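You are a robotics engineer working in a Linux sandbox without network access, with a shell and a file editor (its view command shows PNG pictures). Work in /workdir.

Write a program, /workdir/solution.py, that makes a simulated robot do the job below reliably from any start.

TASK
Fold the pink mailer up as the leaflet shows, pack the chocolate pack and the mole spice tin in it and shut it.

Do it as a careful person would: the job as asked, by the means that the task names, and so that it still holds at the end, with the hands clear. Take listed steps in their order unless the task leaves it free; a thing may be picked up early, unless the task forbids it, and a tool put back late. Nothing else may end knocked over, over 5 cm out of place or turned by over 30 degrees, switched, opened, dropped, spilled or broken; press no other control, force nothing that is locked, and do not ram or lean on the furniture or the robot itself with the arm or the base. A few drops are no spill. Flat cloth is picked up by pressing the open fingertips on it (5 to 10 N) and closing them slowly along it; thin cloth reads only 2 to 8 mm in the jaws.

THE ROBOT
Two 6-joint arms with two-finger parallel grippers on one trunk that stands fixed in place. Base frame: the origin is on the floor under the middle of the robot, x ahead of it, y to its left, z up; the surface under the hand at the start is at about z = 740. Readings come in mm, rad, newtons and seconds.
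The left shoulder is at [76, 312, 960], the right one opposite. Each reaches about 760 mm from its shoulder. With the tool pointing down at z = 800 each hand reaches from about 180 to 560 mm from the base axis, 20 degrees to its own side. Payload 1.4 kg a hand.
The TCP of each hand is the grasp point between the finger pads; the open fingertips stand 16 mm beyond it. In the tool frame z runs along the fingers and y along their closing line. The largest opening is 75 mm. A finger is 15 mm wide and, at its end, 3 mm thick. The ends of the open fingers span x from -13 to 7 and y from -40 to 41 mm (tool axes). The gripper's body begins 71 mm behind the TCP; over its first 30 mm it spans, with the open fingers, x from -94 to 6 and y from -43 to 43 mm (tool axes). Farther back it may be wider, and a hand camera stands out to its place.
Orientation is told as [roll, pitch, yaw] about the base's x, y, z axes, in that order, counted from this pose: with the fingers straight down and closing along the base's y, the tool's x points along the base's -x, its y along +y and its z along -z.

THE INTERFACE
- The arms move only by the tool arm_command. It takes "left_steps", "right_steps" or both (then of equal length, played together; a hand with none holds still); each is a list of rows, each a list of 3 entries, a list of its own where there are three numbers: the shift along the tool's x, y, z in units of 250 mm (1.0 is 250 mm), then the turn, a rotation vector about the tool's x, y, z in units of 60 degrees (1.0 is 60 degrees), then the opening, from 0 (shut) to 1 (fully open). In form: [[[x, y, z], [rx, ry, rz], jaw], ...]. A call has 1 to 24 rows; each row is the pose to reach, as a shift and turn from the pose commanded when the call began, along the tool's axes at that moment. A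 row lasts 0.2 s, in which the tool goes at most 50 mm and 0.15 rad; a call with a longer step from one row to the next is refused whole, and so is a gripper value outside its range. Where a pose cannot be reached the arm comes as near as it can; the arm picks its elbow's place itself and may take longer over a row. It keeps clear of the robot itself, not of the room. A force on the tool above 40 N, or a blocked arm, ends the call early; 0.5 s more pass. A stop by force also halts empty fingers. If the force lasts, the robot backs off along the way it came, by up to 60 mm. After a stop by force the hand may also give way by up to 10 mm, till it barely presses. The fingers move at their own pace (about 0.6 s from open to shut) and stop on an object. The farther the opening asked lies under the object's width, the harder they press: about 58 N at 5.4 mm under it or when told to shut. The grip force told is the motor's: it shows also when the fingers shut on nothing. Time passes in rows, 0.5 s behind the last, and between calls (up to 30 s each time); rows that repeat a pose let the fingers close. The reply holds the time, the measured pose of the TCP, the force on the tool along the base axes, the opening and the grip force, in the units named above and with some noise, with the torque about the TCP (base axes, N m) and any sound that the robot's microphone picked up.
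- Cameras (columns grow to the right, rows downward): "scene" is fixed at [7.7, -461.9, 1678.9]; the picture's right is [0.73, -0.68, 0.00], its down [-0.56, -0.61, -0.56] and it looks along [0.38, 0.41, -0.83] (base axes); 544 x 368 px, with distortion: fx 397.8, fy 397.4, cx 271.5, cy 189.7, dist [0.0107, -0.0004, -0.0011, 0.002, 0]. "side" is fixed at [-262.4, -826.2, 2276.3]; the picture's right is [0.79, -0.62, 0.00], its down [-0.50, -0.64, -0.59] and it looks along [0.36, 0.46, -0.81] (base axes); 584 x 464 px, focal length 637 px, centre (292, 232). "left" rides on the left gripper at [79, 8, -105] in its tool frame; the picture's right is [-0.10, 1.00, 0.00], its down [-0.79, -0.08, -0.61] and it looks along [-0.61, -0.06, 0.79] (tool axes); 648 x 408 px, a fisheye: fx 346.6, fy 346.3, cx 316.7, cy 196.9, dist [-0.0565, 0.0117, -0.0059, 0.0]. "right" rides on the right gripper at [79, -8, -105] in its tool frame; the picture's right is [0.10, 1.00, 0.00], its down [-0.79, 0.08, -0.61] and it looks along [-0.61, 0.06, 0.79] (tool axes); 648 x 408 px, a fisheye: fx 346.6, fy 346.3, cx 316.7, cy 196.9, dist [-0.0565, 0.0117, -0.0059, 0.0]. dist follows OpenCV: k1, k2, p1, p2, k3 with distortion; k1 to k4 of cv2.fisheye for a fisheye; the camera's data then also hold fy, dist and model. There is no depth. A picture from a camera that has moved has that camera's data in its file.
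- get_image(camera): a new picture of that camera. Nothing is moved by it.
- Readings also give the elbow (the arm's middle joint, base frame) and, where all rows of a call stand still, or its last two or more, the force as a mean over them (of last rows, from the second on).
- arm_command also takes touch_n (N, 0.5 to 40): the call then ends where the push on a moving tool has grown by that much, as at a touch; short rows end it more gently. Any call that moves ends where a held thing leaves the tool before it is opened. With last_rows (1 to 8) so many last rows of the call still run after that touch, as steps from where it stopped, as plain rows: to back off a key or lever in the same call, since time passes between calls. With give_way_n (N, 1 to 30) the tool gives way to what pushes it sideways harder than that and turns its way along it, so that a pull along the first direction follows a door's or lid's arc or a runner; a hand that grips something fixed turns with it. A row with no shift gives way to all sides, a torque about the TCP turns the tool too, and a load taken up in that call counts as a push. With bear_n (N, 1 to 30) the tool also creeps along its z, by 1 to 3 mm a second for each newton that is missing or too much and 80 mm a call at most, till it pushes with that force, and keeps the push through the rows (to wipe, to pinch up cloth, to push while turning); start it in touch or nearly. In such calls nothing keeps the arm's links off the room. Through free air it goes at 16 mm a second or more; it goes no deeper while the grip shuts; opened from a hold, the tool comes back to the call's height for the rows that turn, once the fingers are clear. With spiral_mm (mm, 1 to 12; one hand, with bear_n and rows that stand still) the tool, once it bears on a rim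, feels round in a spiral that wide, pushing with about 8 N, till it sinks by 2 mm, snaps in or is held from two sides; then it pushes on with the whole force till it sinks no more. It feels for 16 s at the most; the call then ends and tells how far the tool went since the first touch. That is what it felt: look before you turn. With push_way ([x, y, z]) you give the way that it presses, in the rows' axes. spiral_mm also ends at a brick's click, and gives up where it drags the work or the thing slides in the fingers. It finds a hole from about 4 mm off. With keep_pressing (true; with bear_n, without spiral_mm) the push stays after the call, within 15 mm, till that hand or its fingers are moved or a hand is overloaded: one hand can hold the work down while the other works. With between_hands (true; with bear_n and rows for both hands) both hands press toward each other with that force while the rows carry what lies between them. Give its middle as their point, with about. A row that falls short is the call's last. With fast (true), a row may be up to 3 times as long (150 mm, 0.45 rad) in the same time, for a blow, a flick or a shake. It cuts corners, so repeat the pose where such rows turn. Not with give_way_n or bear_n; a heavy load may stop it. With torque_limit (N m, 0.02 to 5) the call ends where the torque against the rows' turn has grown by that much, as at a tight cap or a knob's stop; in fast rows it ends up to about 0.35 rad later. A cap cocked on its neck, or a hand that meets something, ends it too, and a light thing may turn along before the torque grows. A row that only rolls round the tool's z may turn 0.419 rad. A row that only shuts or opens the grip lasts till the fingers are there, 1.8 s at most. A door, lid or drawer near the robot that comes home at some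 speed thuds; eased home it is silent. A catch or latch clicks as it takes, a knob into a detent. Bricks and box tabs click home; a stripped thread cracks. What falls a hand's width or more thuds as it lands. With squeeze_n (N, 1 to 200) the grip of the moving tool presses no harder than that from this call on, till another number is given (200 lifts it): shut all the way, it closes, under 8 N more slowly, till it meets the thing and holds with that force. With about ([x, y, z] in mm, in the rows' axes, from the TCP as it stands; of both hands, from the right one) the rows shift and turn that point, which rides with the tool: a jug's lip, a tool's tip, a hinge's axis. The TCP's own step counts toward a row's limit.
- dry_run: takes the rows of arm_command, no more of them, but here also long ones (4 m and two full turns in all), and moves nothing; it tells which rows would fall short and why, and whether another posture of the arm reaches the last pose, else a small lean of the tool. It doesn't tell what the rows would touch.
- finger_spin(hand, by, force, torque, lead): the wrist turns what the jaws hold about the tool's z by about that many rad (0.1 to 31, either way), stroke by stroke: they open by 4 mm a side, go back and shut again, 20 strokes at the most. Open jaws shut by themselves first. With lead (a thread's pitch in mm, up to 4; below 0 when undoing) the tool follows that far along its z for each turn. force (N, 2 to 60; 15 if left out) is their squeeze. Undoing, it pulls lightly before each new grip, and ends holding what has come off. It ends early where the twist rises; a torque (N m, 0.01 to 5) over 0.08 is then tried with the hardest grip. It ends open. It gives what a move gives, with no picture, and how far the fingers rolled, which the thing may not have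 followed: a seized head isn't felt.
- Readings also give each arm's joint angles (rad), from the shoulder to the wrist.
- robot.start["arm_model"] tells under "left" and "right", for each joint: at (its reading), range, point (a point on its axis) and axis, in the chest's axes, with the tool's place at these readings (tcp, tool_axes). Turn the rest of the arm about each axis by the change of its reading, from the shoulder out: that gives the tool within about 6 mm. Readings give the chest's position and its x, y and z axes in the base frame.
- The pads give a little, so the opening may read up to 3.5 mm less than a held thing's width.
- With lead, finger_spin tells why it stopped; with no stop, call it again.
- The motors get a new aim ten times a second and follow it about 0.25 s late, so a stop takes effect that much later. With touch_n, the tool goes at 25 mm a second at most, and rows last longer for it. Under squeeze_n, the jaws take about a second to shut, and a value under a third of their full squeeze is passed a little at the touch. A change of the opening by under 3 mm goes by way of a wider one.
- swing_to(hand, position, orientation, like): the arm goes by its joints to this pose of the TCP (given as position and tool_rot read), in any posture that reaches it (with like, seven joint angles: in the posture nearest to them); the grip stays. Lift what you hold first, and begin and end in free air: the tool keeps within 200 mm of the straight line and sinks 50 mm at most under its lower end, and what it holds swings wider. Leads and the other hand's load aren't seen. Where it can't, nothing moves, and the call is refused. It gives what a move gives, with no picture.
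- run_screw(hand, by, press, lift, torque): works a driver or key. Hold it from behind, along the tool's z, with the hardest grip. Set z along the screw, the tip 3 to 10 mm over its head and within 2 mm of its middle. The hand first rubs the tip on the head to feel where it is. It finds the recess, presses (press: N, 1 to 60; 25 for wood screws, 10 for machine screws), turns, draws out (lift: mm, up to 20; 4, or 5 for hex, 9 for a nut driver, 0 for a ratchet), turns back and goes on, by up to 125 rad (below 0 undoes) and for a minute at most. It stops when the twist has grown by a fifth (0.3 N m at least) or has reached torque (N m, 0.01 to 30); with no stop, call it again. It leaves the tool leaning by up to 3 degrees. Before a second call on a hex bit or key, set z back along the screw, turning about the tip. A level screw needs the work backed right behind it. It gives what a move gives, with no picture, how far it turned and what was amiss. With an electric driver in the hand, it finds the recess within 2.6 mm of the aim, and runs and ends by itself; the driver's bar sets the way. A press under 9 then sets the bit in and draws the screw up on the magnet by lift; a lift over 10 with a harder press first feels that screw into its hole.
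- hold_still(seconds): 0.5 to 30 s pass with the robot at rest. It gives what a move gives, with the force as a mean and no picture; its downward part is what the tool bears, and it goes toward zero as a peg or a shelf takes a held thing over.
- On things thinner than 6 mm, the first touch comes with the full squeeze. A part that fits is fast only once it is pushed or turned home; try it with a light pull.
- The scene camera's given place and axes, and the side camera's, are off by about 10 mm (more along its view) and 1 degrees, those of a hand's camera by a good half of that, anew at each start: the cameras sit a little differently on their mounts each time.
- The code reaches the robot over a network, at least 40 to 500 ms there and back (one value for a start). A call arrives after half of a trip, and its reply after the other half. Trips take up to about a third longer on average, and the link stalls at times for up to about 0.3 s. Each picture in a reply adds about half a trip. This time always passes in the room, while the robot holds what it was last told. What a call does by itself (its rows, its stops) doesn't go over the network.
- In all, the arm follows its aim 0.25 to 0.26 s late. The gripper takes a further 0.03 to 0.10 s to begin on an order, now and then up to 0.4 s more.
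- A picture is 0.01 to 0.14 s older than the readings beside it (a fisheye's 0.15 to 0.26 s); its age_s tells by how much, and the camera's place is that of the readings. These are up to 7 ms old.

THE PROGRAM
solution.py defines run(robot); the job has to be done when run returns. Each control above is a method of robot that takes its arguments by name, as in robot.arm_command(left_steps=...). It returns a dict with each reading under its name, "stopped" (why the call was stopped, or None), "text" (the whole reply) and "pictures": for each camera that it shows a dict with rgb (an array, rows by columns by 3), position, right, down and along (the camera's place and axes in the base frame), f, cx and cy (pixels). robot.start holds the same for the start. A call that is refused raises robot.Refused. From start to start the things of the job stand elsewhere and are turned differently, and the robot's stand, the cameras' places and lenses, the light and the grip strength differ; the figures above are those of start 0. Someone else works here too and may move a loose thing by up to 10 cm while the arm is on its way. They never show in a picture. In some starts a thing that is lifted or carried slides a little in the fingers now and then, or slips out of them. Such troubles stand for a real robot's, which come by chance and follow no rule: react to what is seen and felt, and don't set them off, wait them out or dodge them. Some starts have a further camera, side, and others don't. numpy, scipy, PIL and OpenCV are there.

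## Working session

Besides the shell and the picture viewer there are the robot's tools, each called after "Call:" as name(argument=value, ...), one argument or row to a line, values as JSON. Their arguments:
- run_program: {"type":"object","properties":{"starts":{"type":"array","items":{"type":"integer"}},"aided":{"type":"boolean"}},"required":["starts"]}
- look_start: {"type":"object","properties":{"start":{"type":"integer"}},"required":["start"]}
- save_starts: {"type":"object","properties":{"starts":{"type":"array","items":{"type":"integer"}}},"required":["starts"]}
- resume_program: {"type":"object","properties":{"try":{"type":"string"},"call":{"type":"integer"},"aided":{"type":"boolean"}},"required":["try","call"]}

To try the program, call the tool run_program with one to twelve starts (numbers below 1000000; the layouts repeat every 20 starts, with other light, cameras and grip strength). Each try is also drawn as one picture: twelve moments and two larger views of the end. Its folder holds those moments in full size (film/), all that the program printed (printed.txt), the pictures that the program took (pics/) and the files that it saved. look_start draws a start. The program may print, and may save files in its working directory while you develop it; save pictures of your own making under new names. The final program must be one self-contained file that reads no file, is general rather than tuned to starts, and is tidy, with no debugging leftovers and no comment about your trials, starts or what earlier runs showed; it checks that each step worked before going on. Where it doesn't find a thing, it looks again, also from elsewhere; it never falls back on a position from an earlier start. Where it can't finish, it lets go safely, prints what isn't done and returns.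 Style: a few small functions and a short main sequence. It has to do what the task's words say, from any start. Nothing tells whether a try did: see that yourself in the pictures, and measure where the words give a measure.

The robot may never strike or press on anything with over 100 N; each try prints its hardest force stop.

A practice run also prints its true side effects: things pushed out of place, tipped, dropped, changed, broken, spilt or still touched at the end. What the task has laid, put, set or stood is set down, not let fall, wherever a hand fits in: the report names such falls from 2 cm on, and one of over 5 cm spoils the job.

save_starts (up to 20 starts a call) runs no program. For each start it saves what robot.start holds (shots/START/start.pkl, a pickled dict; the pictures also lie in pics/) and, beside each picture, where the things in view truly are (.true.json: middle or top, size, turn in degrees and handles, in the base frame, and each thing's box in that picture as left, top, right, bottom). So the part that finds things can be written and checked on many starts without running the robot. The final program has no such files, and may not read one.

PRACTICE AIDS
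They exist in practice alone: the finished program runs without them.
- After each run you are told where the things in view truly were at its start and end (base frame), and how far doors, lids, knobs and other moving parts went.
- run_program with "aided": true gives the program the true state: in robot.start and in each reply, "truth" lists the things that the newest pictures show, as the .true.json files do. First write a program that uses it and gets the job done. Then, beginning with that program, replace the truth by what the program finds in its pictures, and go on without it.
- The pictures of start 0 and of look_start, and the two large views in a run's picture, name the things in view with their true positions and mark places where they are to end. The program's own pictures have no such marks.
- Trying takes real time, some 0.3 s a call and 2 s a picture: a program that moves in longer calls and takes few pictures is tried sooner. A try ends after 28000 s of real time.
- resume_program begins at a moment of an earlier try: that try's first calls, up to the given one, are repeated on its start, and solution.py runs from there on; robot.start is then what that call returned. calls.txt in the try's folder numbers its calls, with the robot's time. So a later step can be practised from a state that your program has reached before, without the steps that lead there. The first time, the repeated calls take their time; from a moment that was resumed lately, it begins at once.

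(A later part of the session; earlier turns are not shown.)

```bash
cd /workdir; cat src/c_cell.py src/d_moves.py
```

```text
# ---------------------------------------------------------------- the robot and what it knows

RESTS = [((-70, 140, 130), tool(-90, 25)), ((-70, 200, 210), tool(-80, 20, 60)), ((-40, 110, 250), tool(-90, 10))]


class Cell:
    """The two hands, and the mailer as it was last seen."""

    def __init__(self, robot):
        self.robot, self.reply = robot, robot.start
        self.box = flat_box((340, 0, 0))
        self.hands = self.left, self.right = Hand(self, "left"), Hand(self, "right")
        self.sightings, self.blank_places = [], []
        self.pictures = []
        self.things = {}  # where the things to be packed were last seen on the table
        self.clicks = 0
        self.lose_command()

    def call(self, control, **arguments):
        try:
            reply = getattr(self.robot, control)(**arguments)
        except self.robot.Refused as why:
            raise Setback(why) from why
        if "left_position" in reply:
            self.reply = reply
        self.clicks += "click" in reply["text"]
        return reply

    def lose_command(self):
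        """After a stop the commanded poses are about the measured ones."""
        self.command_known = False
        for hand in self.hands:
            hand.sent = np.r_[hand.joints(), hand.last.jaw]

    def restate_command(self):
        for hand in self.hands:
            pose = hand.arm.chain(hand.sent[:6])[0]
            angles = Rotation.from_matrix(pose[:3, :3] @ FINGERS_DOWN).as_euler("xyz")
            self.call("swing_to", hand=hand.name, position=list(pose[:3, 3]), orientation=list(angles),
                      like=self.reply[hand.name + "_joint angles"])
        self.command_known = True

    def spaced(self, commands):
        """The commands, with rows put in wherever a step would be too long."""
        rows = [np.array([hand.sent for hand in self.hands])]
        for command in commands:
            steps = [hand.shift(a, b) for hand, a, b in zip(self.hands, rows[-1], command)]
            count = int(max(max(norm(step[:3]) / 46, norm(step[3:]) / 8) for step in steps)) + 1
            rows += list(np.linspace(rows[-1], command, count + 1)[1:])
        return rows[1:]

    def play(self, **options):
        """Runs the planned rows of both hands together."""
        count = max(len(hand.rows) for hand in self.hands)
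        rows = {hand: hand.rows + [hand.last] * (count - len(hand.rows)) for hand in self.hands}
        commands = list(zip(*(list(hand.commands(rows[hand], rows[hand.other])) for hand in self.hands)))
        for hand in self.hands:
            hand.rows = []
        for _ in range(count // 8 + 8):
            commands = self.spaced(commands)
            if not commands:
                return
            batch = commands[:24]
            steps = {hand.name + "_steps": [hand.step_to(row[i]) for row in batch] for i, hand in enumerate(self.hands)}
            reply = self.call("arm_command", **steps, **options)
            for hand, command in zip(self.hands, batch[-1]):
                hand.sent = command
            if not reply["stopped"] and "out of reach" not in reply["text"]:
                commands = commands[24:]
                continue
            self.lose_command()
            let_slip = re.search(r"stopped in row (\d+).*left the tool", reply["text"])  # also when card gives way
            if not let_slip:
                raise Setback(reply["stopped"] or "a pose is out of reach")
            commands = commands[int(let_slip[1]) - 1:]
        raise Setback("the move was stopped again and again")

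    def dwell(self, seconds):
        self.call("hold_still", seconds=seconds)

    def rest(self, viewpoint=0):
        """Both hands go to where their cameras see the box."""
        place = np.clip(self.box.place, (330, -60, -8), (450, 60, 8))
        for hand in self.hands:
            hand.loosen().to(*hand.placed(place, *RESTS[viewpoint]), jaw=0, push=NONE).wait(1)
        self.play()
        if not self.command_known:
            self.restate_command()

    def back_off(self):
        """Both hands let go and draw out along their fingers."""
        for hand in self.hands:
            hand.stay()
        for hand in sorted(self.hands, key=lambda hand: -hand.at()[2]):
            for _ in range(3):
                try:
                    p, R, jaw, _ = hand.aim()
                    out = p - np.clip(170 - p[2], 20, 110) * R[:, 2]
                    hand.to(jaw=min(75, jaw + 10 * (jaw > 1))).to(out, step=15).to((*out[:2], max(out[2], 130))).go()
                    break
                except Setback:
                    hand.stay()

    def picture(self, hand):
        return Picture(hand, self.call("get_image", camera=hand.name)["pictures"][hand.name])

    def measure(self, hands, hopes, widest=32):
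        """Fits the box to new pictures. Each hope gives creases that may have moved, and where to."""
        self.pictures = [self.picture(hand) for hand in hands]
        names = sorted({name for hope in hopes for name in hope})
        starts = [self.box] + [self.box.folded(hope) for hope in hopes]
        _, box = max((search(self.pictures, start, names, widest) for start in starts), key=lambda found: found[0])
        spread = np.r_[4, 4, 2, 0, np.full(len(PANELS) - 1, 3.0)]
        box, _, quality = refine(self.pictures, box, spread, (0.2, 0.05))
        if quality > 0.5:
            self.box = box
        return quality > 0.5

    def note_things(self):
        for picture in self.pictures:
            for thing in self.things:
                place = find_thing(picture, thing) if picture.hand.name == thing.side else None
                if place is not None and norm(place[:2] - self.things[thing][:2]) > 12:
                    self.things[thing] = place

    def look(self, *hopes):
        for viewpoint in range(len(RESTS)):
            self.rest(viewpoint)
            if self.measure(self.hands, hopes, 64 if viewpoint else 32):
                return self.note_things()
            hopes += ({name: self.box[name] for name in list(PANELS)[1:]},)
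        raise Unfinished("the mailer cannot be made out")


# ---------------------------------------------------------------- calibration on the flat blank

HIGH_VIEWS = [((-20, 150, 230), tool(-90, 0, 0), 0), ((-30, 90, 200), tool(-90, 20), 0),
              ((40, 60, 120), tool(0, 5, 0), 75), ((10, 120, 70), tool(-60, 25, 0), 40), ((-20, 110, 70), tool(0, 0, 35), 20)]
LOW_VIEWS = [(*RESTS[0], 0), ((-10, 20, 60), tool(0, 35, 0), 50), ((60, 10, 80), tool(-90, 30, 60), 0),
             ((30, 130, 60), tool(-90, 58), 75), ((0, 120, 60), tool(-66, 60), 25),
             ((-10, 0, 60), tool(-90, 25, 0), 0), ((0, 140, 70), tool(0, -12, 0), 0)]


def fit_arms(cell):
    """Fits the arms' errors and the blank's places to all sightings; gives each one's miss in mm."""
    def misses(x):
        errors, places = dict(zip(cell.hands, x[:36].reshape(2, -1))), x[36:].reshape(-1, 3)
        return np.array([shift_between(on_table(places[epoch]) @ camera @ inv(hand.arm.mount),
                                       hand.arm.true_pose(q, errors[hand], sag))
                         for hand, epoch, q, sag, camera in cell.sightings]) * vec(1, 1, 1, 2, 2, 2)

    def costs(x):
        return np.r_[misses(x).ravel(), 0.5 * x[:36] / np.tile(ERROR_SPREAD, 2)]

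    x = np.r_[cell.left.arm.errors, cell.right.arm.errors, np.ravel(cell.blank_places)]
    x = least_squares(costs, x, max_nfev=4).x
    cell.left.arm.errors, cell.right.arm.errors = x[:36].reshape(2, -1)
    cell.blank_places = list(x[36:].reshape(-1, 3))
    cell.box = flat_box(cell.blank_places[-1])
    return norm(misses(x), axis=1)


def photograph(cell, views):
    """Each hand in turn takes pictures of the blank while the other keeps out of sight."""
    place, pictures = np.clip(cell.box.place, (335, -80, -10), (360, 80, 10)), []
    for hand in cell.hands:
        hand.other.aside().go()
        for p, R, jaw in views:
            hand.to(*hand.placed(place, p, R), jaw).wait(2).go()
            pictures.append(cell.picture(hand))
    cell.right.aside().go()
    return pictures


def find_blank(cell):
    for viewpoint in (1, 2, 0):
        cell.rest(viewpoint)
        pictures = [cell.picture(hand) for hand in cell.hands]
        starts = [flat_box((340, y, yaw)) for y in (-80, 140) for yaw in range(-120, 181, 60)]
        _, box = max((search(pictures[::-1], start, [], 64, 16) for start in starts), key=lambda found: found[0])
        if any(sight(picture, box) is not None for picture in pictures):
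            cell.box = box
            return
    raise Unfinished("the flat mailer is not to be seen")


def sight(picture, box):
    """The camera's pose in the frame of the flat blank, or None."""
    picture.locate()
    _, box = search([picture], box, [])
    _, (camera,), quality = refine([picture], box, 0 * box.state, (30, 5), (20, 10, 5, 3))
    return inv(on_table(box.place)) @ camera if quality > 0.6 else None


def calibrate(cell, views):
    """Learns where the fingers truly are. It begins anew if the blank is moved meanwhile."""
    known = cell.sightings, cell.blank_places
    for _ in range(3):
        cell.sightings, cell.blank_places = list(known[0]), known[1] + [cell.box.place]
        pictures = photograph(cell, views)
        for hand in cell.hands:
            own = [picture for picture in pictures if picture.hand is hand]
            if not known[0]:
                hand.arm.mount = fit_mount(own, hand.arm.told_mount)
            for picture in own:
                camera = sight(picture, cell.box)
                if camera is not None:
                    cell.sightings.append((hand, len(known[1]), picture.q, hand.arm.sag(picture.q), camera))
                    if len(cell.sightings) < 10:
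                        fit_arms(cell)
        new = [sighting[0] for sighting in cell.sightings[len(known[0]):]]
        if min(map(new.count, cell.hands)) > len(views) / 2 and np.sort(fit_arms(cell))[-2] < 3:
            cell.pictures = pictures
            return
        find_blank(cell)
    raise Unfinished("the arms could not be calibrated on the blank")


# ---------------------------------------------------------------- basic moves

ON_RIM = vec(-15, 85.5, 66), tool(-90, 28)
Key = namedtuple("Key", "angle radius gap heading lean inward jaw", defaults=(0, 0))


def hold(hand, p, R, force, height=70):
    """Presses the shut fingertips on the base at p."""
    p = vec(*p, CARD + 0.5)
    hand.loosen().to(p + height * Z, R, 0).to(p + 9 * Z).to(p, step=3).to(push=-force * Z).go().bear().go()
    hand.share = 0.8


def hold_rim(hand):
    """Presses the shut fingertips on top of a side wall, which also seats it."""
    p, R = ON_RIM
    hand.loosen().to(p + 50 * V + 40 * Z, R, 0).to(p + 12 * Z).go()
    hand.settle(p + 5 * Z, (3, 0.8, 1)).to(p, step=3).to(push=-25 * Z).go()
    hand.share = 0.6


def release(hand, z=80):
    p = hand.aim().p
    hand.loosen().to(p, push=NONE).by(8 * Z).to((*p[:2], z), step=25).go()


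def drag(cell, goal):
    """Both hands press on the side walls and slide the mailer to a place on the table."""
    start, square, grips = cell.box.place, (0, 0, 0), {}
    turn = (goal[2] - start[2] + 180) % 360 - 180
    goal = vec(*goal[:2], start[2] + np.clip(turn, -45, 45))
    for hand in cell.hands:
        p, R = vec(-8, 122, CARD + 1.5), hand.placed(square, NONE, tool(-90, 30, 0))[1]
        p[0] += np.clip(250 - carried(hand.box_frame(), p)[0], 0, 50)  # keeps the hand off the trunk
        if cell.box[hand.name + " outer"] > 60:
            p, R = ON_RIM
        hand.loosen().to(p + 70 * Z, R, 0).to(p + 9 * Z).to(p, step=3).to(push=-7 * Z)
        grips[hand] = p
    cell.play()
    places = np.linspace(start, goal, int(norm((goal - start) * (1, 1, 2.2)) / 8) + 3)
    for hand, p in grips.items():
        path = [hand.placed(place, p, np.eye(3))[0] for place in places]
        hand.bear()
        for a, b in zip(path, path[1:]):
            hand.to(b, push=4.5 * unit(b - a) - 7 * Z)
    cell.play()
    for hand in cell.hands:
        lag = (hand.aim().p - hand.at()) * (1, 1, 0)
        hand.shift_aim(np.clip(1.2 * lag, -20, 20)).wait(1)
    cell.play()
    cell.box = Box(np.r_[goal, cell.box.state[3:]])
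    for hand in cell.hands:
        hand.loosen().to(hand.at() + 2 * Z, push=NONE).by(8 * Z).by(15 * V + 50 * Z)
    cell.play()


def springback(angle):
    return np.interp(angle, [0, 25, 46, 82, 129], [0, 24, 29, 45, 58])


class Crease:
    """A fold line through a point. Its panel lies along flat at first and along up at 90 degrees."""

    def __init__(self, at, flat, up, stiffness):
        self.at, self.flat, self.up, self.stiffness = vec(*at), flat, up, stiffness  # N mm a degree

    def way(self, angle):
        return cos(angle) * self.flat + sin(angle) * self.up

    def point(self, angle, radius, gap=0):
        """A point at a radius from the crease and a gap behind the panel."""
        return self.at + radius * self.way(angle) - gap * self.way(angle + 90)


def key_at(keys, angle):
    columns = np.transpose([Key(*key) for key in keys])
    return Key(angle, *(np.interp(angle, columns[0], column) for column in columns[1:]))


def key_pose(crease, keys, angle):
    key = key_at(keys, angle)
    return crease.point(angle, key.radius, key.gap), tool(key.heading, key.lean)


def fold(hand, crease, keys, angles, rest=0, dwell=4, step=6):
    """A fingertip swings a panel from the first angle to the second, holds it there while the
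    crease sets, and lets it spring back up to the third. The keys say how it lies behind the panel."""
    first, top, last = angles
    for angle in np.linspace(first, top, int((top - first) / step) + 2)[1:]:
        key = key_at(keys, angle)
        force = crease.stiffness * np.clip(angle - rest, 0, springback(angle)) / key.radius
        push = (force + 1.5) * crease.way(angle + 90) - force * key.inward * crease.way(angle)
        hand.to(*key_pose(crease, keys, angle), key.jaw, push)
    hand.wait(3).go(chunk=3)
    hand.cell.dwell(dwell)
    hand.relax()
    for angle in np.linspace(top, last, int((top - last) / 12) + 2)[1:]:
        hand.to(*key_pose(crease, keys, angle), push=push * max(0, 1 - (top - angle) / 40))
    hand.go()


def scoop(hand, R, path):
    """Lifts an edge that lies flat: the lower fingertip slides into it from the side and follows its path."""
    edge, hand.finger = path[0], 1
    beside = edge + 12 * V
    hand.to(beside + 45 * Z, R, 75).settle(beside + 8 * Z, (2, 1.5, 5), step=15).to(beside - 6 * Z, step=3).go()
    hand.level = np.clip(hand.level + hand.at()[2] - edge[2], -6, 6)
    hand.to(beside, step=2).to(edge, step=2.5).go()
    for i, p in enumerate(path[1:]):
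        hand.to(p, step=2.5 if i < 2 else 6)
    hand.go()


def slide_under(hand, p, R, way):
    """The lower fingertip slides along the table, under a raised ear, to p."""
    hand.finger = 1
    hand.to(p - 75 * way + 8 * Z, R, 75, step=10).to(p - 72 * way - 3 * Z, step=3)
    hand.to(p - 68 * way).to(p - 24 * way, step=8).to(p, step=4).go()
```

```bash
cd /workdir; cat src/e_folds.py src/f_things.py src/z_main.py
```

```text
# ---------------------------------------------------------------- the tray

BACK = Crease((51.5, 68, 1.5), U, Z, 12)
FRONT = Crease((-51.5, 70, 1.5), -U, Z, 13)
BACK_KEYS = [(14, 90, 6, -78, 70, 0.3), (55, 90, 6, -80, 70, 0.3), (78, 90, 6, -95, 72, 0.3),
             (100, 90, 6, -99, 70, 0.3), (125, 87, 6, -100, 68, 0.3), (145, 85, 6, -100, 66, 0.3)]
FRONT_KEYS = [(25, 52, 3, -62, 64, 0.3), (75, 52, 6, -62, 62, 0.3), (100, 51, 7, -60, 58, 0.3),
              (125, 50, 5, -58, 52, 0.1), (148, 50, 4, -56, 50, 0)]
ON_BASE = (-5, 12), tool(-90, 20, forward=25)


def raise_ear(hand, u, heading):
    """Bends a flat ear up a little, so that a finger can get under its wall."""
    ear = Crease((u, 80, 1.5), V, Z, 0)
    scoop(hand, tool(heading, 60), [ear.point(angle, 47) for angle in np.linspace(0, 44, 9)])
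    hand.to((u, 140, 32), step=8).go()


def start_back_wall(hand, _):
    hold(hand.other, (0, 5), tool(-90, 20, 0), 24)
    if hand.cell.box["left back ear"] < 11:
        raise_ear(hand, 82, -90)
    way = rot(-80 * Z) @ U
    slide_under(hand, vec(94, 72, 3.2), tool(-80, 68), way)
    fold(hand, Crease((51.5, 74, 1.5), U, Z, 13), [(5, 42, 2, -80, 68, 0, 75)], (5, 62, 18), dwell=1, step=4)
    hand.by(15 * Z - 75 * way, step=20).by(50 * Z).go()
    release(hand.other)


def start_front_wall(hand, _):
    hold(hand.other, (-15, -10), tool(-90, 30, 0, 6), 23)
    if hand.cell.box["left front ear"] < 11:
        raise_ear(hand, -78, -98)
    slide_under(hand, vec(-99, 70, 3.2), tool(-62, 66), -V)
    keys = [(4, 48, 2, -62, 66, 0.3, 75), (50, 50, 4, -62, 66, 0.4, 75), (92, 50, 6, -60, 62, 0.3, 45)]
    fold(hand, FRONT, keys, (4, 92, 35), dwell=2, step=5)
    hand.to((-100, 160, 55), jaw=0).by(20 * V + 30 * Z).go()
    release(hand.other)


def swing_back_wall(hand, top, dwell):
    """The shut fingers go behind the lid from the side and swing it up with the back wall."""
    rest = hand.cell.box["back"]
    first = np.clip(rest - 24, 14, 52)
    p, R = key_pose(BACK, BACK_KEYS, first)
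    hand.loosen().to((40, 220, 110), tool(-75, 65), 0).to(p + 100 * V - 20 * U + 10 * Z, R).to(p + 80 * V - 14 * U)
    hand.to(p, step=20).go()
    fold(hand, BACK, BACK_KEYS, (first, top, 66), rest, dwell)
    hand.to((95, 170, 100), tool(-78, 68)).to((40, 225, 110)).go()


def fold_back_wall(hand, more):
    holder = hand.other
    hold(holder, (-22, -10), tool(0, 57, -90), 24, height=35)
    swing_back_wall(hand, 150 + more, 6)
    release(holder, 40)
    holder.to((-25, 110, 80), tool(-90, 30, 0)).go()


def swing_front_wall(hand, top, dwell):
    """The shut fingers go behind the raised front wall and swing it on."""
    rest = hand.cell.box["front"]
    first = np.clip(rest - 20, 12, 58)
    p, R = key_pose(FRONT, FRONT_KEYS, first)
    hand.loosen().to((-80, 190, 90), R, 0).to(p + 85 * V + 15 * Z).to(p, step=20).go()
    fold(hand, FRONT, FRONT_KEYS, (first, top, 84), rest, dwell)
    hand.by(30 * Z).to((-50, 180, 100)).go()


def fold_front_wall(hand, more):
    hold(hand.other, (19, -10), tool(-90, 38, 0, 6), 20)
    swing_front_wall(hand, 149 + more, 6)
    release(hand.other)


def fold_ear(hand, end, top):
    """Folds the front ear (end -1) or the back ear (end 1) in."""
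    crease = Crease((end * 52.5, 85, 15), V, -end * U, 3.6)
    keys = [(-35, 38, 24, -76, 55), (0, 34, 11, -72, 55), (50, 34, 7, -72, 55), (100, 34, 4, -72, 55), (150, 34, 5, -72, 52)]
    if end > 0:
        keys = [(-35, 38, 20, -78, 55), (0, 34, 7, -88, 55), (50, 34, 6, -95, 55), (100, 34, 4, -85, 55), (150, 34, 5, -62, 55)]
    p, R = key_pose(crease, keys, -35)
    hand.loosen().to(p + 55 * V + 35 * Z, R, 0).to(p).go()
    fold(hand, crease, keys, (-35, top, 75), step=9)
    hand.by(45 * V + 20 * Z).to((0, 190, 55)).go()


def fold_ears(hand, more):
    ears = {hand.name + " front ear": -1, hand.name + " back ear": 1}
    hold(hand.other, *ON_BASE, 20, height=85)
    for name, end in ears.items():
        if hand.cell.box[name] < 82:
            fold_ear(hand, end, 150 + 2 * more)
    release(hand.other, 90)


def inner_wall_point(outer, top, radius):
    """A point on the inner wall, with the outer wall at one angle and the two top creases together at another."""
    side = Crease((0, 88.2, 1.5), V, Z, 0)
    return side.point(outer, 63.1) + 6.8 * side.way(outer + top / 2) + radius * side.way(outer + top)


def start_side(hand, _):
    hold(hand.other, *ON_BASE, 22, height=85)
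    angles = [0, 1.5, 3, 5, 10, 15, 21, 27, 33, 40]
    scoop(hand, tool(-90, 60), [inner_wall_point(angle, 1.1 * angle, 56) - 25 * U for angle in angles])
    hand.to((-25, 235, 50), step=20).by(15 * V + 40 * Z).go()
    release(hand.other, 90)


def roll_side(hand, _):
    """The upper finger rolls the inner wall over the ears while the lower one backs the outer wall.
    Then they shut round both walls and slide down till the tab clicks into its slot."""
    def reach(*keys):
        for v, z, lean, jaw, push_v, push_z in keys:
            hand.to((-15, v, z), tool(-90, lean, forward=25), jaw, (0, push_v, push_z), step=9, turn=4.6)

    hold(hand.other, *ON_BASE, 22, height=85)
    if hand.cell.box["back"] < 85:  # the ears of a wall that leans out stand in the way
        swing_back_wall(hand, 96, 0.5)
    if hand.cell.box["front"] < 85:
        swing_front_wall(hand, 98, 0.5)
    hand.loosen().to((-15, 250, 100), tool(-90, 60, forward=18), 0).to((-15, 245, 26)).to((-15, 190, 16), step=15).go()
    hand.finger = -1
    reach((159, 74, 56, 0, -3, 1), (113, 96, 48, 0, -4, -1), (85, 95, 46, 66, -3, -3), (60, 80, 44, 43, -2, -4))
    hand.go(chunk=3).other.share = 0
    reach((54, 70, 40, 48, 0, -5), (54, 60, 38, 47, 0, -7), (58, 44, 24, 36, 3, -5), (65, 27, 6, 26, 3, -3))
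    hand.go(chunk=3).loosen()
    reach((79, 24, 0, 23, 0, 0))
    hand.go()
    reach((82, 26.5, 0, 17, 0, 0), (84, 29, 0, 12.5, 0, 0), (85, 31, 0, 8.3, 0, 0), (85, 32, 0, 8.3, 0, 0))
    hand.go()
    try:
        hand.to((-15, 85, 28), push=-18 * Z).to((-15, 85, 14), step=3).go()
    except Setback:  # the walls have come home hard
        hand.stay()
    hand.to(hand.at(), push=NONE).to(jaw=30).wait(1).to((-40, 85, 85)).go()
    release(hand.other, 90)


def seat_side(hand, _):
    hold_rim(hand)
    release(hand, 110)


# ---------------------------------------------------------------- the lid

LID = Crease((53, 0, 64.5), U, Z, 0)
LID_LENGTH = 99.6


def fold_wing(hand, more):
    """The other hand pinches the lid from above while this one folds its wing."""
    holder, upright = hand.other, rot(-7 * V)

    def on_lid(v, height):
        return vec(59, 0, 64) + upright @ vec(0, v, height)

    p = on_lid(-10, 96)
    holder.loosen().to((30, 200, 172), tool(-90, 25, 0, 7), 75).to((72, 130, 172)).to((72, -2, 172))
    holder.to(p + 20 * U, step=15).to(p, jaw=0, step=8).wait(2).go()
    crease = Crease(on_lid(76.7, 58), V, upright @ -U, 5.5)
    keys = [(-20, 42, 10, -86, 62), (50, 42, 6, -86, 62), (100, 42, 4, -76, 65), (145, 42, 4, -55, 65)]
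    start, R = key_pose(crease, keys, -20)
    hand.loosen().to((40, 200, 130), R, 0).to(start + 45 * V + 10 * Z).to(start).go()
    fold(hand, crease, keys, (-20, 145 + 2 * more, 70), step=8)
    hand.by(70 * V + 20 * Z).go()
    holder.to(jaw=50).wait(1).by((8, 8, 16)).to((60, 130, 172)).to((30, 200, 170)).go()


def fold_flap(hand, _):
    """Pinches the flap and turns it forward. It must stay springy, since it holds the lid shut."""
    def pose(lid, flap):
        return LID.point(lid, LID_LENGTH) + 25 * LID.way(lid + flap) + vec(3, 15, 0), tool(-90, 35, 0, lid + flap - 90)

    cell, holder, top = hand.cell, hand.other, 85
    hold_rim(holder)
    p, R = pose(90, 0)
    hand.loosen().to((50, 200, 190), R, 60).to(p + 60 * V + 10 * Z).to(p, step=15).to(jaw=0).wait(3).go()
    for flap in np.linspace(0, top, 18)[1:]:
        lid = 90 - min(6, flap / 7)
        hand.to(*pose(lid, flap), push=0.106 * springback(flap) * LID.way(lid - 90))
    hand.go(chunk=6)
    cell.dwell(3)
    for flap in np.linspace(top, 40, 8)[1:]:
        hand.relax().to(*pose(86, flap), push=NONE)
    hand.to(jaw=40).wait(1).by(-50 * hand.aim().R[:, 2]).by((10, 30, 30), jaw=0).go()
    release(holder, 110)


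def fork(lid, flap, gap, on_lid, on_flap):
    """The pose, opening and push with which one fingertip bears on the lid and one on the flap."""
    outside_lid, outside_flap = LID.way(lid - 90), LID.way(lid + flap - 90)
    first = LID.point(lid, LID_LENGTH - 25, 1.5)
    span = LID.point(lid, LID_LENGTH) + 40 * LID.way(lid + flap) + (1.5 + gap) * outside_flap - first
    along = vec(0, -sin(50), -cos(50))
    span[1] = -span @ along / along[1]
    R = np.c_[np.cross(along, unit(span)), -unit(span), along]
    if R[:, 0] @ (outside_lid + outside_flap) > 0:
        R = R @ rot(180 * Z)
    push = -on_lid * outside_lid - on_flap * outside_flap
    return first + span / 2 + 30 * V - 4 * R[:, 0], R, min(norm(span), 75), push


def shut_lid(hand, _):
    """Swings the lid down, tucks the flap in behind the front wall and presses the lid home."""
    cell, holder = hand.cell, hand.other
    hold_rim(holder)
    p, R, jaw, _ = fork(82, 35, 3, 0, 0)
    hand.loosen().to(p + (8, 90, 30), R, jaw).to(p + 8 * U, step=20).to(p).go()
    for keys in ([(100, 38, 3, 3, 0)], [(115, 50, 0, 2, 1), (125, 75, 0, 1, 5)], [(133, 100, 0, 3, 8), (140, 110, 0, 4, 8)],
                 [(147, 110, 0, 4, 8), (156, 106, 0, 4, 8)], [(158, 90, 0, 4, 3), (162, 70, 2, 5, 0)],
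                 [(170, 40, 6, 8, 0)], [(176, 15, 8, 10, 0), (181, 0, 8, 14, 0)]):
        for key in keys:
            hand.to(*fork(*key), step=6, turn=5.7)
        hand.go().correct()
    cell.dwell(4)
    hand.relax().to(push=NONE).by(15 * Z, step=3).by((0, 100, 80)).go()
    release(holder, 110)


# ---------------------------------------------------------------- the things to be packed

THINGS = CHOCOLATE, TIN
FLOORS = {CHOCOLATE: CARD, TIN: CARD + HEIGHT}  # the tin goes on top of the chocolate
SEARCH_VIEWS = [((440, 270, 190), tool(0, 0, 0)), ((330, 290, 200), tool(0, -10, 0)), ((470, 390, 180), tool(10, 10, 0)),
                ((400, 120, 230), tool(-20, 0, 0)), ((260, 220, 220), tool(-30, -15, 0))]
ORIGIN = 0, 0, 0


def seek(hand, thing):
    """Looks for a thing on the table, from one place after the other."""
    for view in SEARCH_VIEWS:
        hand.loosen().glide(*hand.placed(ORIGIN, *view), 75).wait(2).go()
        place = find_thing(hand.cell.picture(hand), thing)
        if place is not None:
            hand.cell.things[thing] = place
            return place
    raise Setback(f"the {thing.name} is not to be seen")


def grip_for(hand, thing, place):
    """The turn and lean, and if need be the tilt across, with which the arm reaches a thing best."""
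    def poses(turn, lean, tilt):
        p, R = hand.placed((*place[:2], turn), 6 * Z, rot(tilt * U) @ tool(0, lean, 0))
        return (p, R), (p + 50 * Z - 25 * R[:, 2] * (1, 1, 0), R)

    def ease(grip):
        try:
            joints = [hand.joints_for(*pose, 0, hand.arm.home) for pose in poses(*grip)]
        except Setback:
            return -np.inf
        room = (hand.arm.true_pose(joints[1]) @ hand.arm.mount)[0, 3] - 190  # between the camera and the trunk
        return min(15, room, *map(hand.arm.margin, joints)) - grip[1] / 20 - abs(grip[2]) / 2 - abs(grip[0] - outward) / 50

    outward = np.degrees(np.arctan2(*(place[:2] - hand.arm.points[0][:2])[::-1]))
    if thing is TIN:
        grips = [(outward + turn, lean, 0) for turn in (0, -35, 35, -70, 70) for lean in (28, 36, 44)]
    else:
        turn = outward + (place[2] - outward + 90) % 180 - 90
        grips = [(turn, lean, tilt) for lean in (20, 28, 36, 44) for tilt in (0, -8, 8, -16, 16, -24, 24)]
    grip = max(grips, key=ease)
    return *poses(*grip), grip[1]


def check_grip(hand, thing):
    if abs(hand.opening() - thing.width) > 7:
        raise Setback(f"the {thing.name} is not in the hand")


def pick(hand, thing, place):
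    """Takes a thing by its sides, once a look from close by shows it under the hand. Gives the lean."""
    for _ in range(4):
        (p, R), (above, _), lean = grip_for(hand, thing, place)
        hand.loosen().glide(above, R, 75).wait(2).go()
        seen = find_thing(hand.cell.picture(hand), thing)
        seen = seek(hand, thing) if seen is None else seen
        turned = abs((seen[2] - place[2] + 90) % 180 - 90) * (thing is CHOCOLATE)
        place, moved = seen, norm(seen[:2] - place[:2])
        if moved < 15 and turned < 10:
            p = hand.placed(place, 6 * Z, R)[0]
            hand.settle(p + 24 * Z, (2.5, 2.5, 2.5), step=12).to(p, step=6).go()
            hand.to(jaw=0).wait(6).go(squeeze_n=25)
            check_grip(hand, thing)
            return lean
    raise Setback(f"the {thing.name} does not keep its place")


def put(hand, thing, p, height):
    """Sets the held thing down at p from a height, lets go and rises again."""
    check_grip(hand, thing)
    hand.settle(vec(*p[:2], height), (2, 2, 5), step=25).to(p + 16 * Z, step=10).go()
    try:
        hand.to(p + 5 * Z, step=2).go(touch_n=12)
    except Setback:  # it stands
        hand.halt()
    check_grip(hand, thing)
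    hand.to(jaw=thing.width + 8).wait(2).go(squeeze_n=200)
    hand.to((*p[:2], max(height, 50)), step=15).go()


def in_the_way(thing, place):
    """Whether a thing lies where the blank or the hands will pass."""
    corners = cv2.boxPoints((tuple(place[:2]), (thing.length, thing.width), place[2] * (thing.length > thing.width)))
    x, y = corners.T * [[1], [np.sign(thing.spot[1])]]
    return y.min() < 350 and x.min() < 495 or y.min() < abs(thing.spot[1]) - 42 and x.min() < 610


def park(hand, thing):
    lean = pick(hand, thing, hand.cell.things[thing])
    p, R = hand.placed((*thing.spot, 0), NONE, tool(0, lean, 0))
    hand.loosen().by(20 * Z, step=10).to(p + 26 * Z, R, step=25).go()
    put(hand, thing, p, 26)
    seek(hand, thing)


def lies_in_tray(hand, thing):
    for v in (45, 25):
        hand.loosen().to((-25, v, 125), jaw=30).to(R=tool(-90, 12, 0)).wait(2).go()
        place = find_thing(hand.cell.picture(hand), thing, FLOORS[thing])
        if place is not None and norm(place[:2] - hand.cell.box.place[:2]) < 30:
            return True
    return False


def pack(hand, thing):
    """Puts a thing in the middle of the tray, clear of the flap and the wings, and says whether it is there."""
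    lean = pick(hand, thing, seek(hand, thing))
    p, R = (vec(-3, 0, FLOORS[thing]), tool(-90, lean, 0)) if thing is CHOCOLATE else (vec(0, 0, FLOORS[thing]), tool(0, lean, 0))
    hand.loosen().by(25 * Z, step=10).to((-5, 215, 35), R, step=25).go()
    check_grip(hand, thing)
    hand.to((-5, 170, 92), step=20).to((*p[:2], 92), step=25).go()
    put(hand, thing, p, 92)
    hand.cell.things.pop(thing)
    return lies_in_tray(hand, thing)


# ---------------------------------------------------------------- the job

def attempt(cell, action, *hopes):
    """Runs an action, backs off if it goes wrong, and looks at what has come of it."""
    outcome = None
    try:
        outcome = action()
    except Setback:
        cell.back_off()
    cell.look(*hopes)
    return outcome


def make_room(cell, x, within=(9, 15, 4)):
    """Clears the things out of the way and brings the mailer to where the hands can work on it."""
    for _ in range(8):
        blocking = [thing for thing, place in cell.things.items() if in_the_way(thing, place)]
        if blocking:
            hand = getattr(cell, blocking[0].side)
            attempt(cell, lambda: park(hand, blocking[0]))
        elif (np.abs(cell.box.place - (x, 0, 0)) > within).any():
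            attempt(cell, lambda: drag(cell, vec(x, 0, 0)))
        else:
            return
    raise Unfinished("the mailer could not be brought into place")


def ensure(hand, step, what, goals, x=408, tries=4):
    """Repeats a step, ever more firmly, till it is seen to have worked. The goals give, for each
    crease that it moves, the least angle that will do and the angle to expect."""
    cell = hand.cell
    for count in range(tries + 1):
        if all(cell.box[name] >= least for name, (least, _) in goals.items()):
            return
        if count < tries:
            make_room(cell, x)
            attempt(cell, lambda: step(hand, 3 * count), {name: hope for name, (_, hope) in goals.items()})
    raise Unfinished(f"could not {what}")


def prepare(cell):
    find_blank(cell)
    calibrate(cell, HIGH_VIEWS)
    for thing in THINGS:
        seek(getattr(cell, thing.side), thing)
    make_room(cell, 340)
    calibrate(cell, LOW_VIEWS)
    cell.look()


def fold_walls(cell):
    def ears(end):
        return {f"{side} {end} ear": (-90, -12) for side in ("left", "right")}

    ensure(cell.left, start_back_wall, "lift the back wall", {"back": (21, 28), "left back ear": (-90, 14)}, x=342)
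    ensure(cell.left, fold_back_wall, "fold the back wall up", {"back": (78, 87), **ears("back")}, x=406)
    ensure(cell.left, start_front_wall, "lift the front wall", {"front": (25, 48), "left front ear": (-90, 14)}, x=434)
    ensure(cell.left, fold_front_wall, "fold the front wall up", {"front": (80, 88), **ears("front")}, x=434)


def fold_all_ears(cell):
    for hand in cell.hands:
        ears = {f"{hand.name} {end} ear": (80, 90) for end in ("front", "back")}
        ensure(hand, fold_ears, f"fold the {hand.name} ears in", ears)


def fold_side(hand):
    outer, rim, inner = (f"{hand.name} {panel}" for panel in ("outer", "rim", "inner"))
    ensure(hand, start_side, f"lift the {hand.name} side", {outer: (5, 10), rim: (10, 21)})
    ensure(hand, roll_side, f"roll the {hand.name} side over", {outer: (80, 90), rim: (70, 84), inner: (80, 96)})
    attempt(hand.cell, lambda: seat_side(hand, 0), {rim: 92, inner: 87})


def pack_things(cell):
    for thing in THINGS:
        for _ in range(5):
            if attempt(cell, lambda: pack(getattr(cell, thing.side), thing)):
                break
        else:
            raise Unfinished(f"could not pack the {thing.name}")


def close_lid(cell):
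    for hand in cell.hands:
        ensure(hand, fold_wing, f"fold the {hand.name} wing", {hand.name + " wing": (86, 93)})
    ensure(cell.left, fold_flap, "fold the flap", {"flap": (25, 40)})
    ensure(cell.left, shut_lid, "shut the lid", {"lid": (84, 90), "flap": (60, 88), "back": (0, 90)})


def run(robot):
    cell = Cell(robot)
    try:
        prepare(cell)
        fold_walls(cell)
        fold_all_ears(cell)
        for hand in cell.hands:
            fold_side(hand)
        pack_things(cell)
        close_lid(cell)
    except (Unfinished, Setback) as why:
        cell.back_off()
        print("Not done:", why)
```

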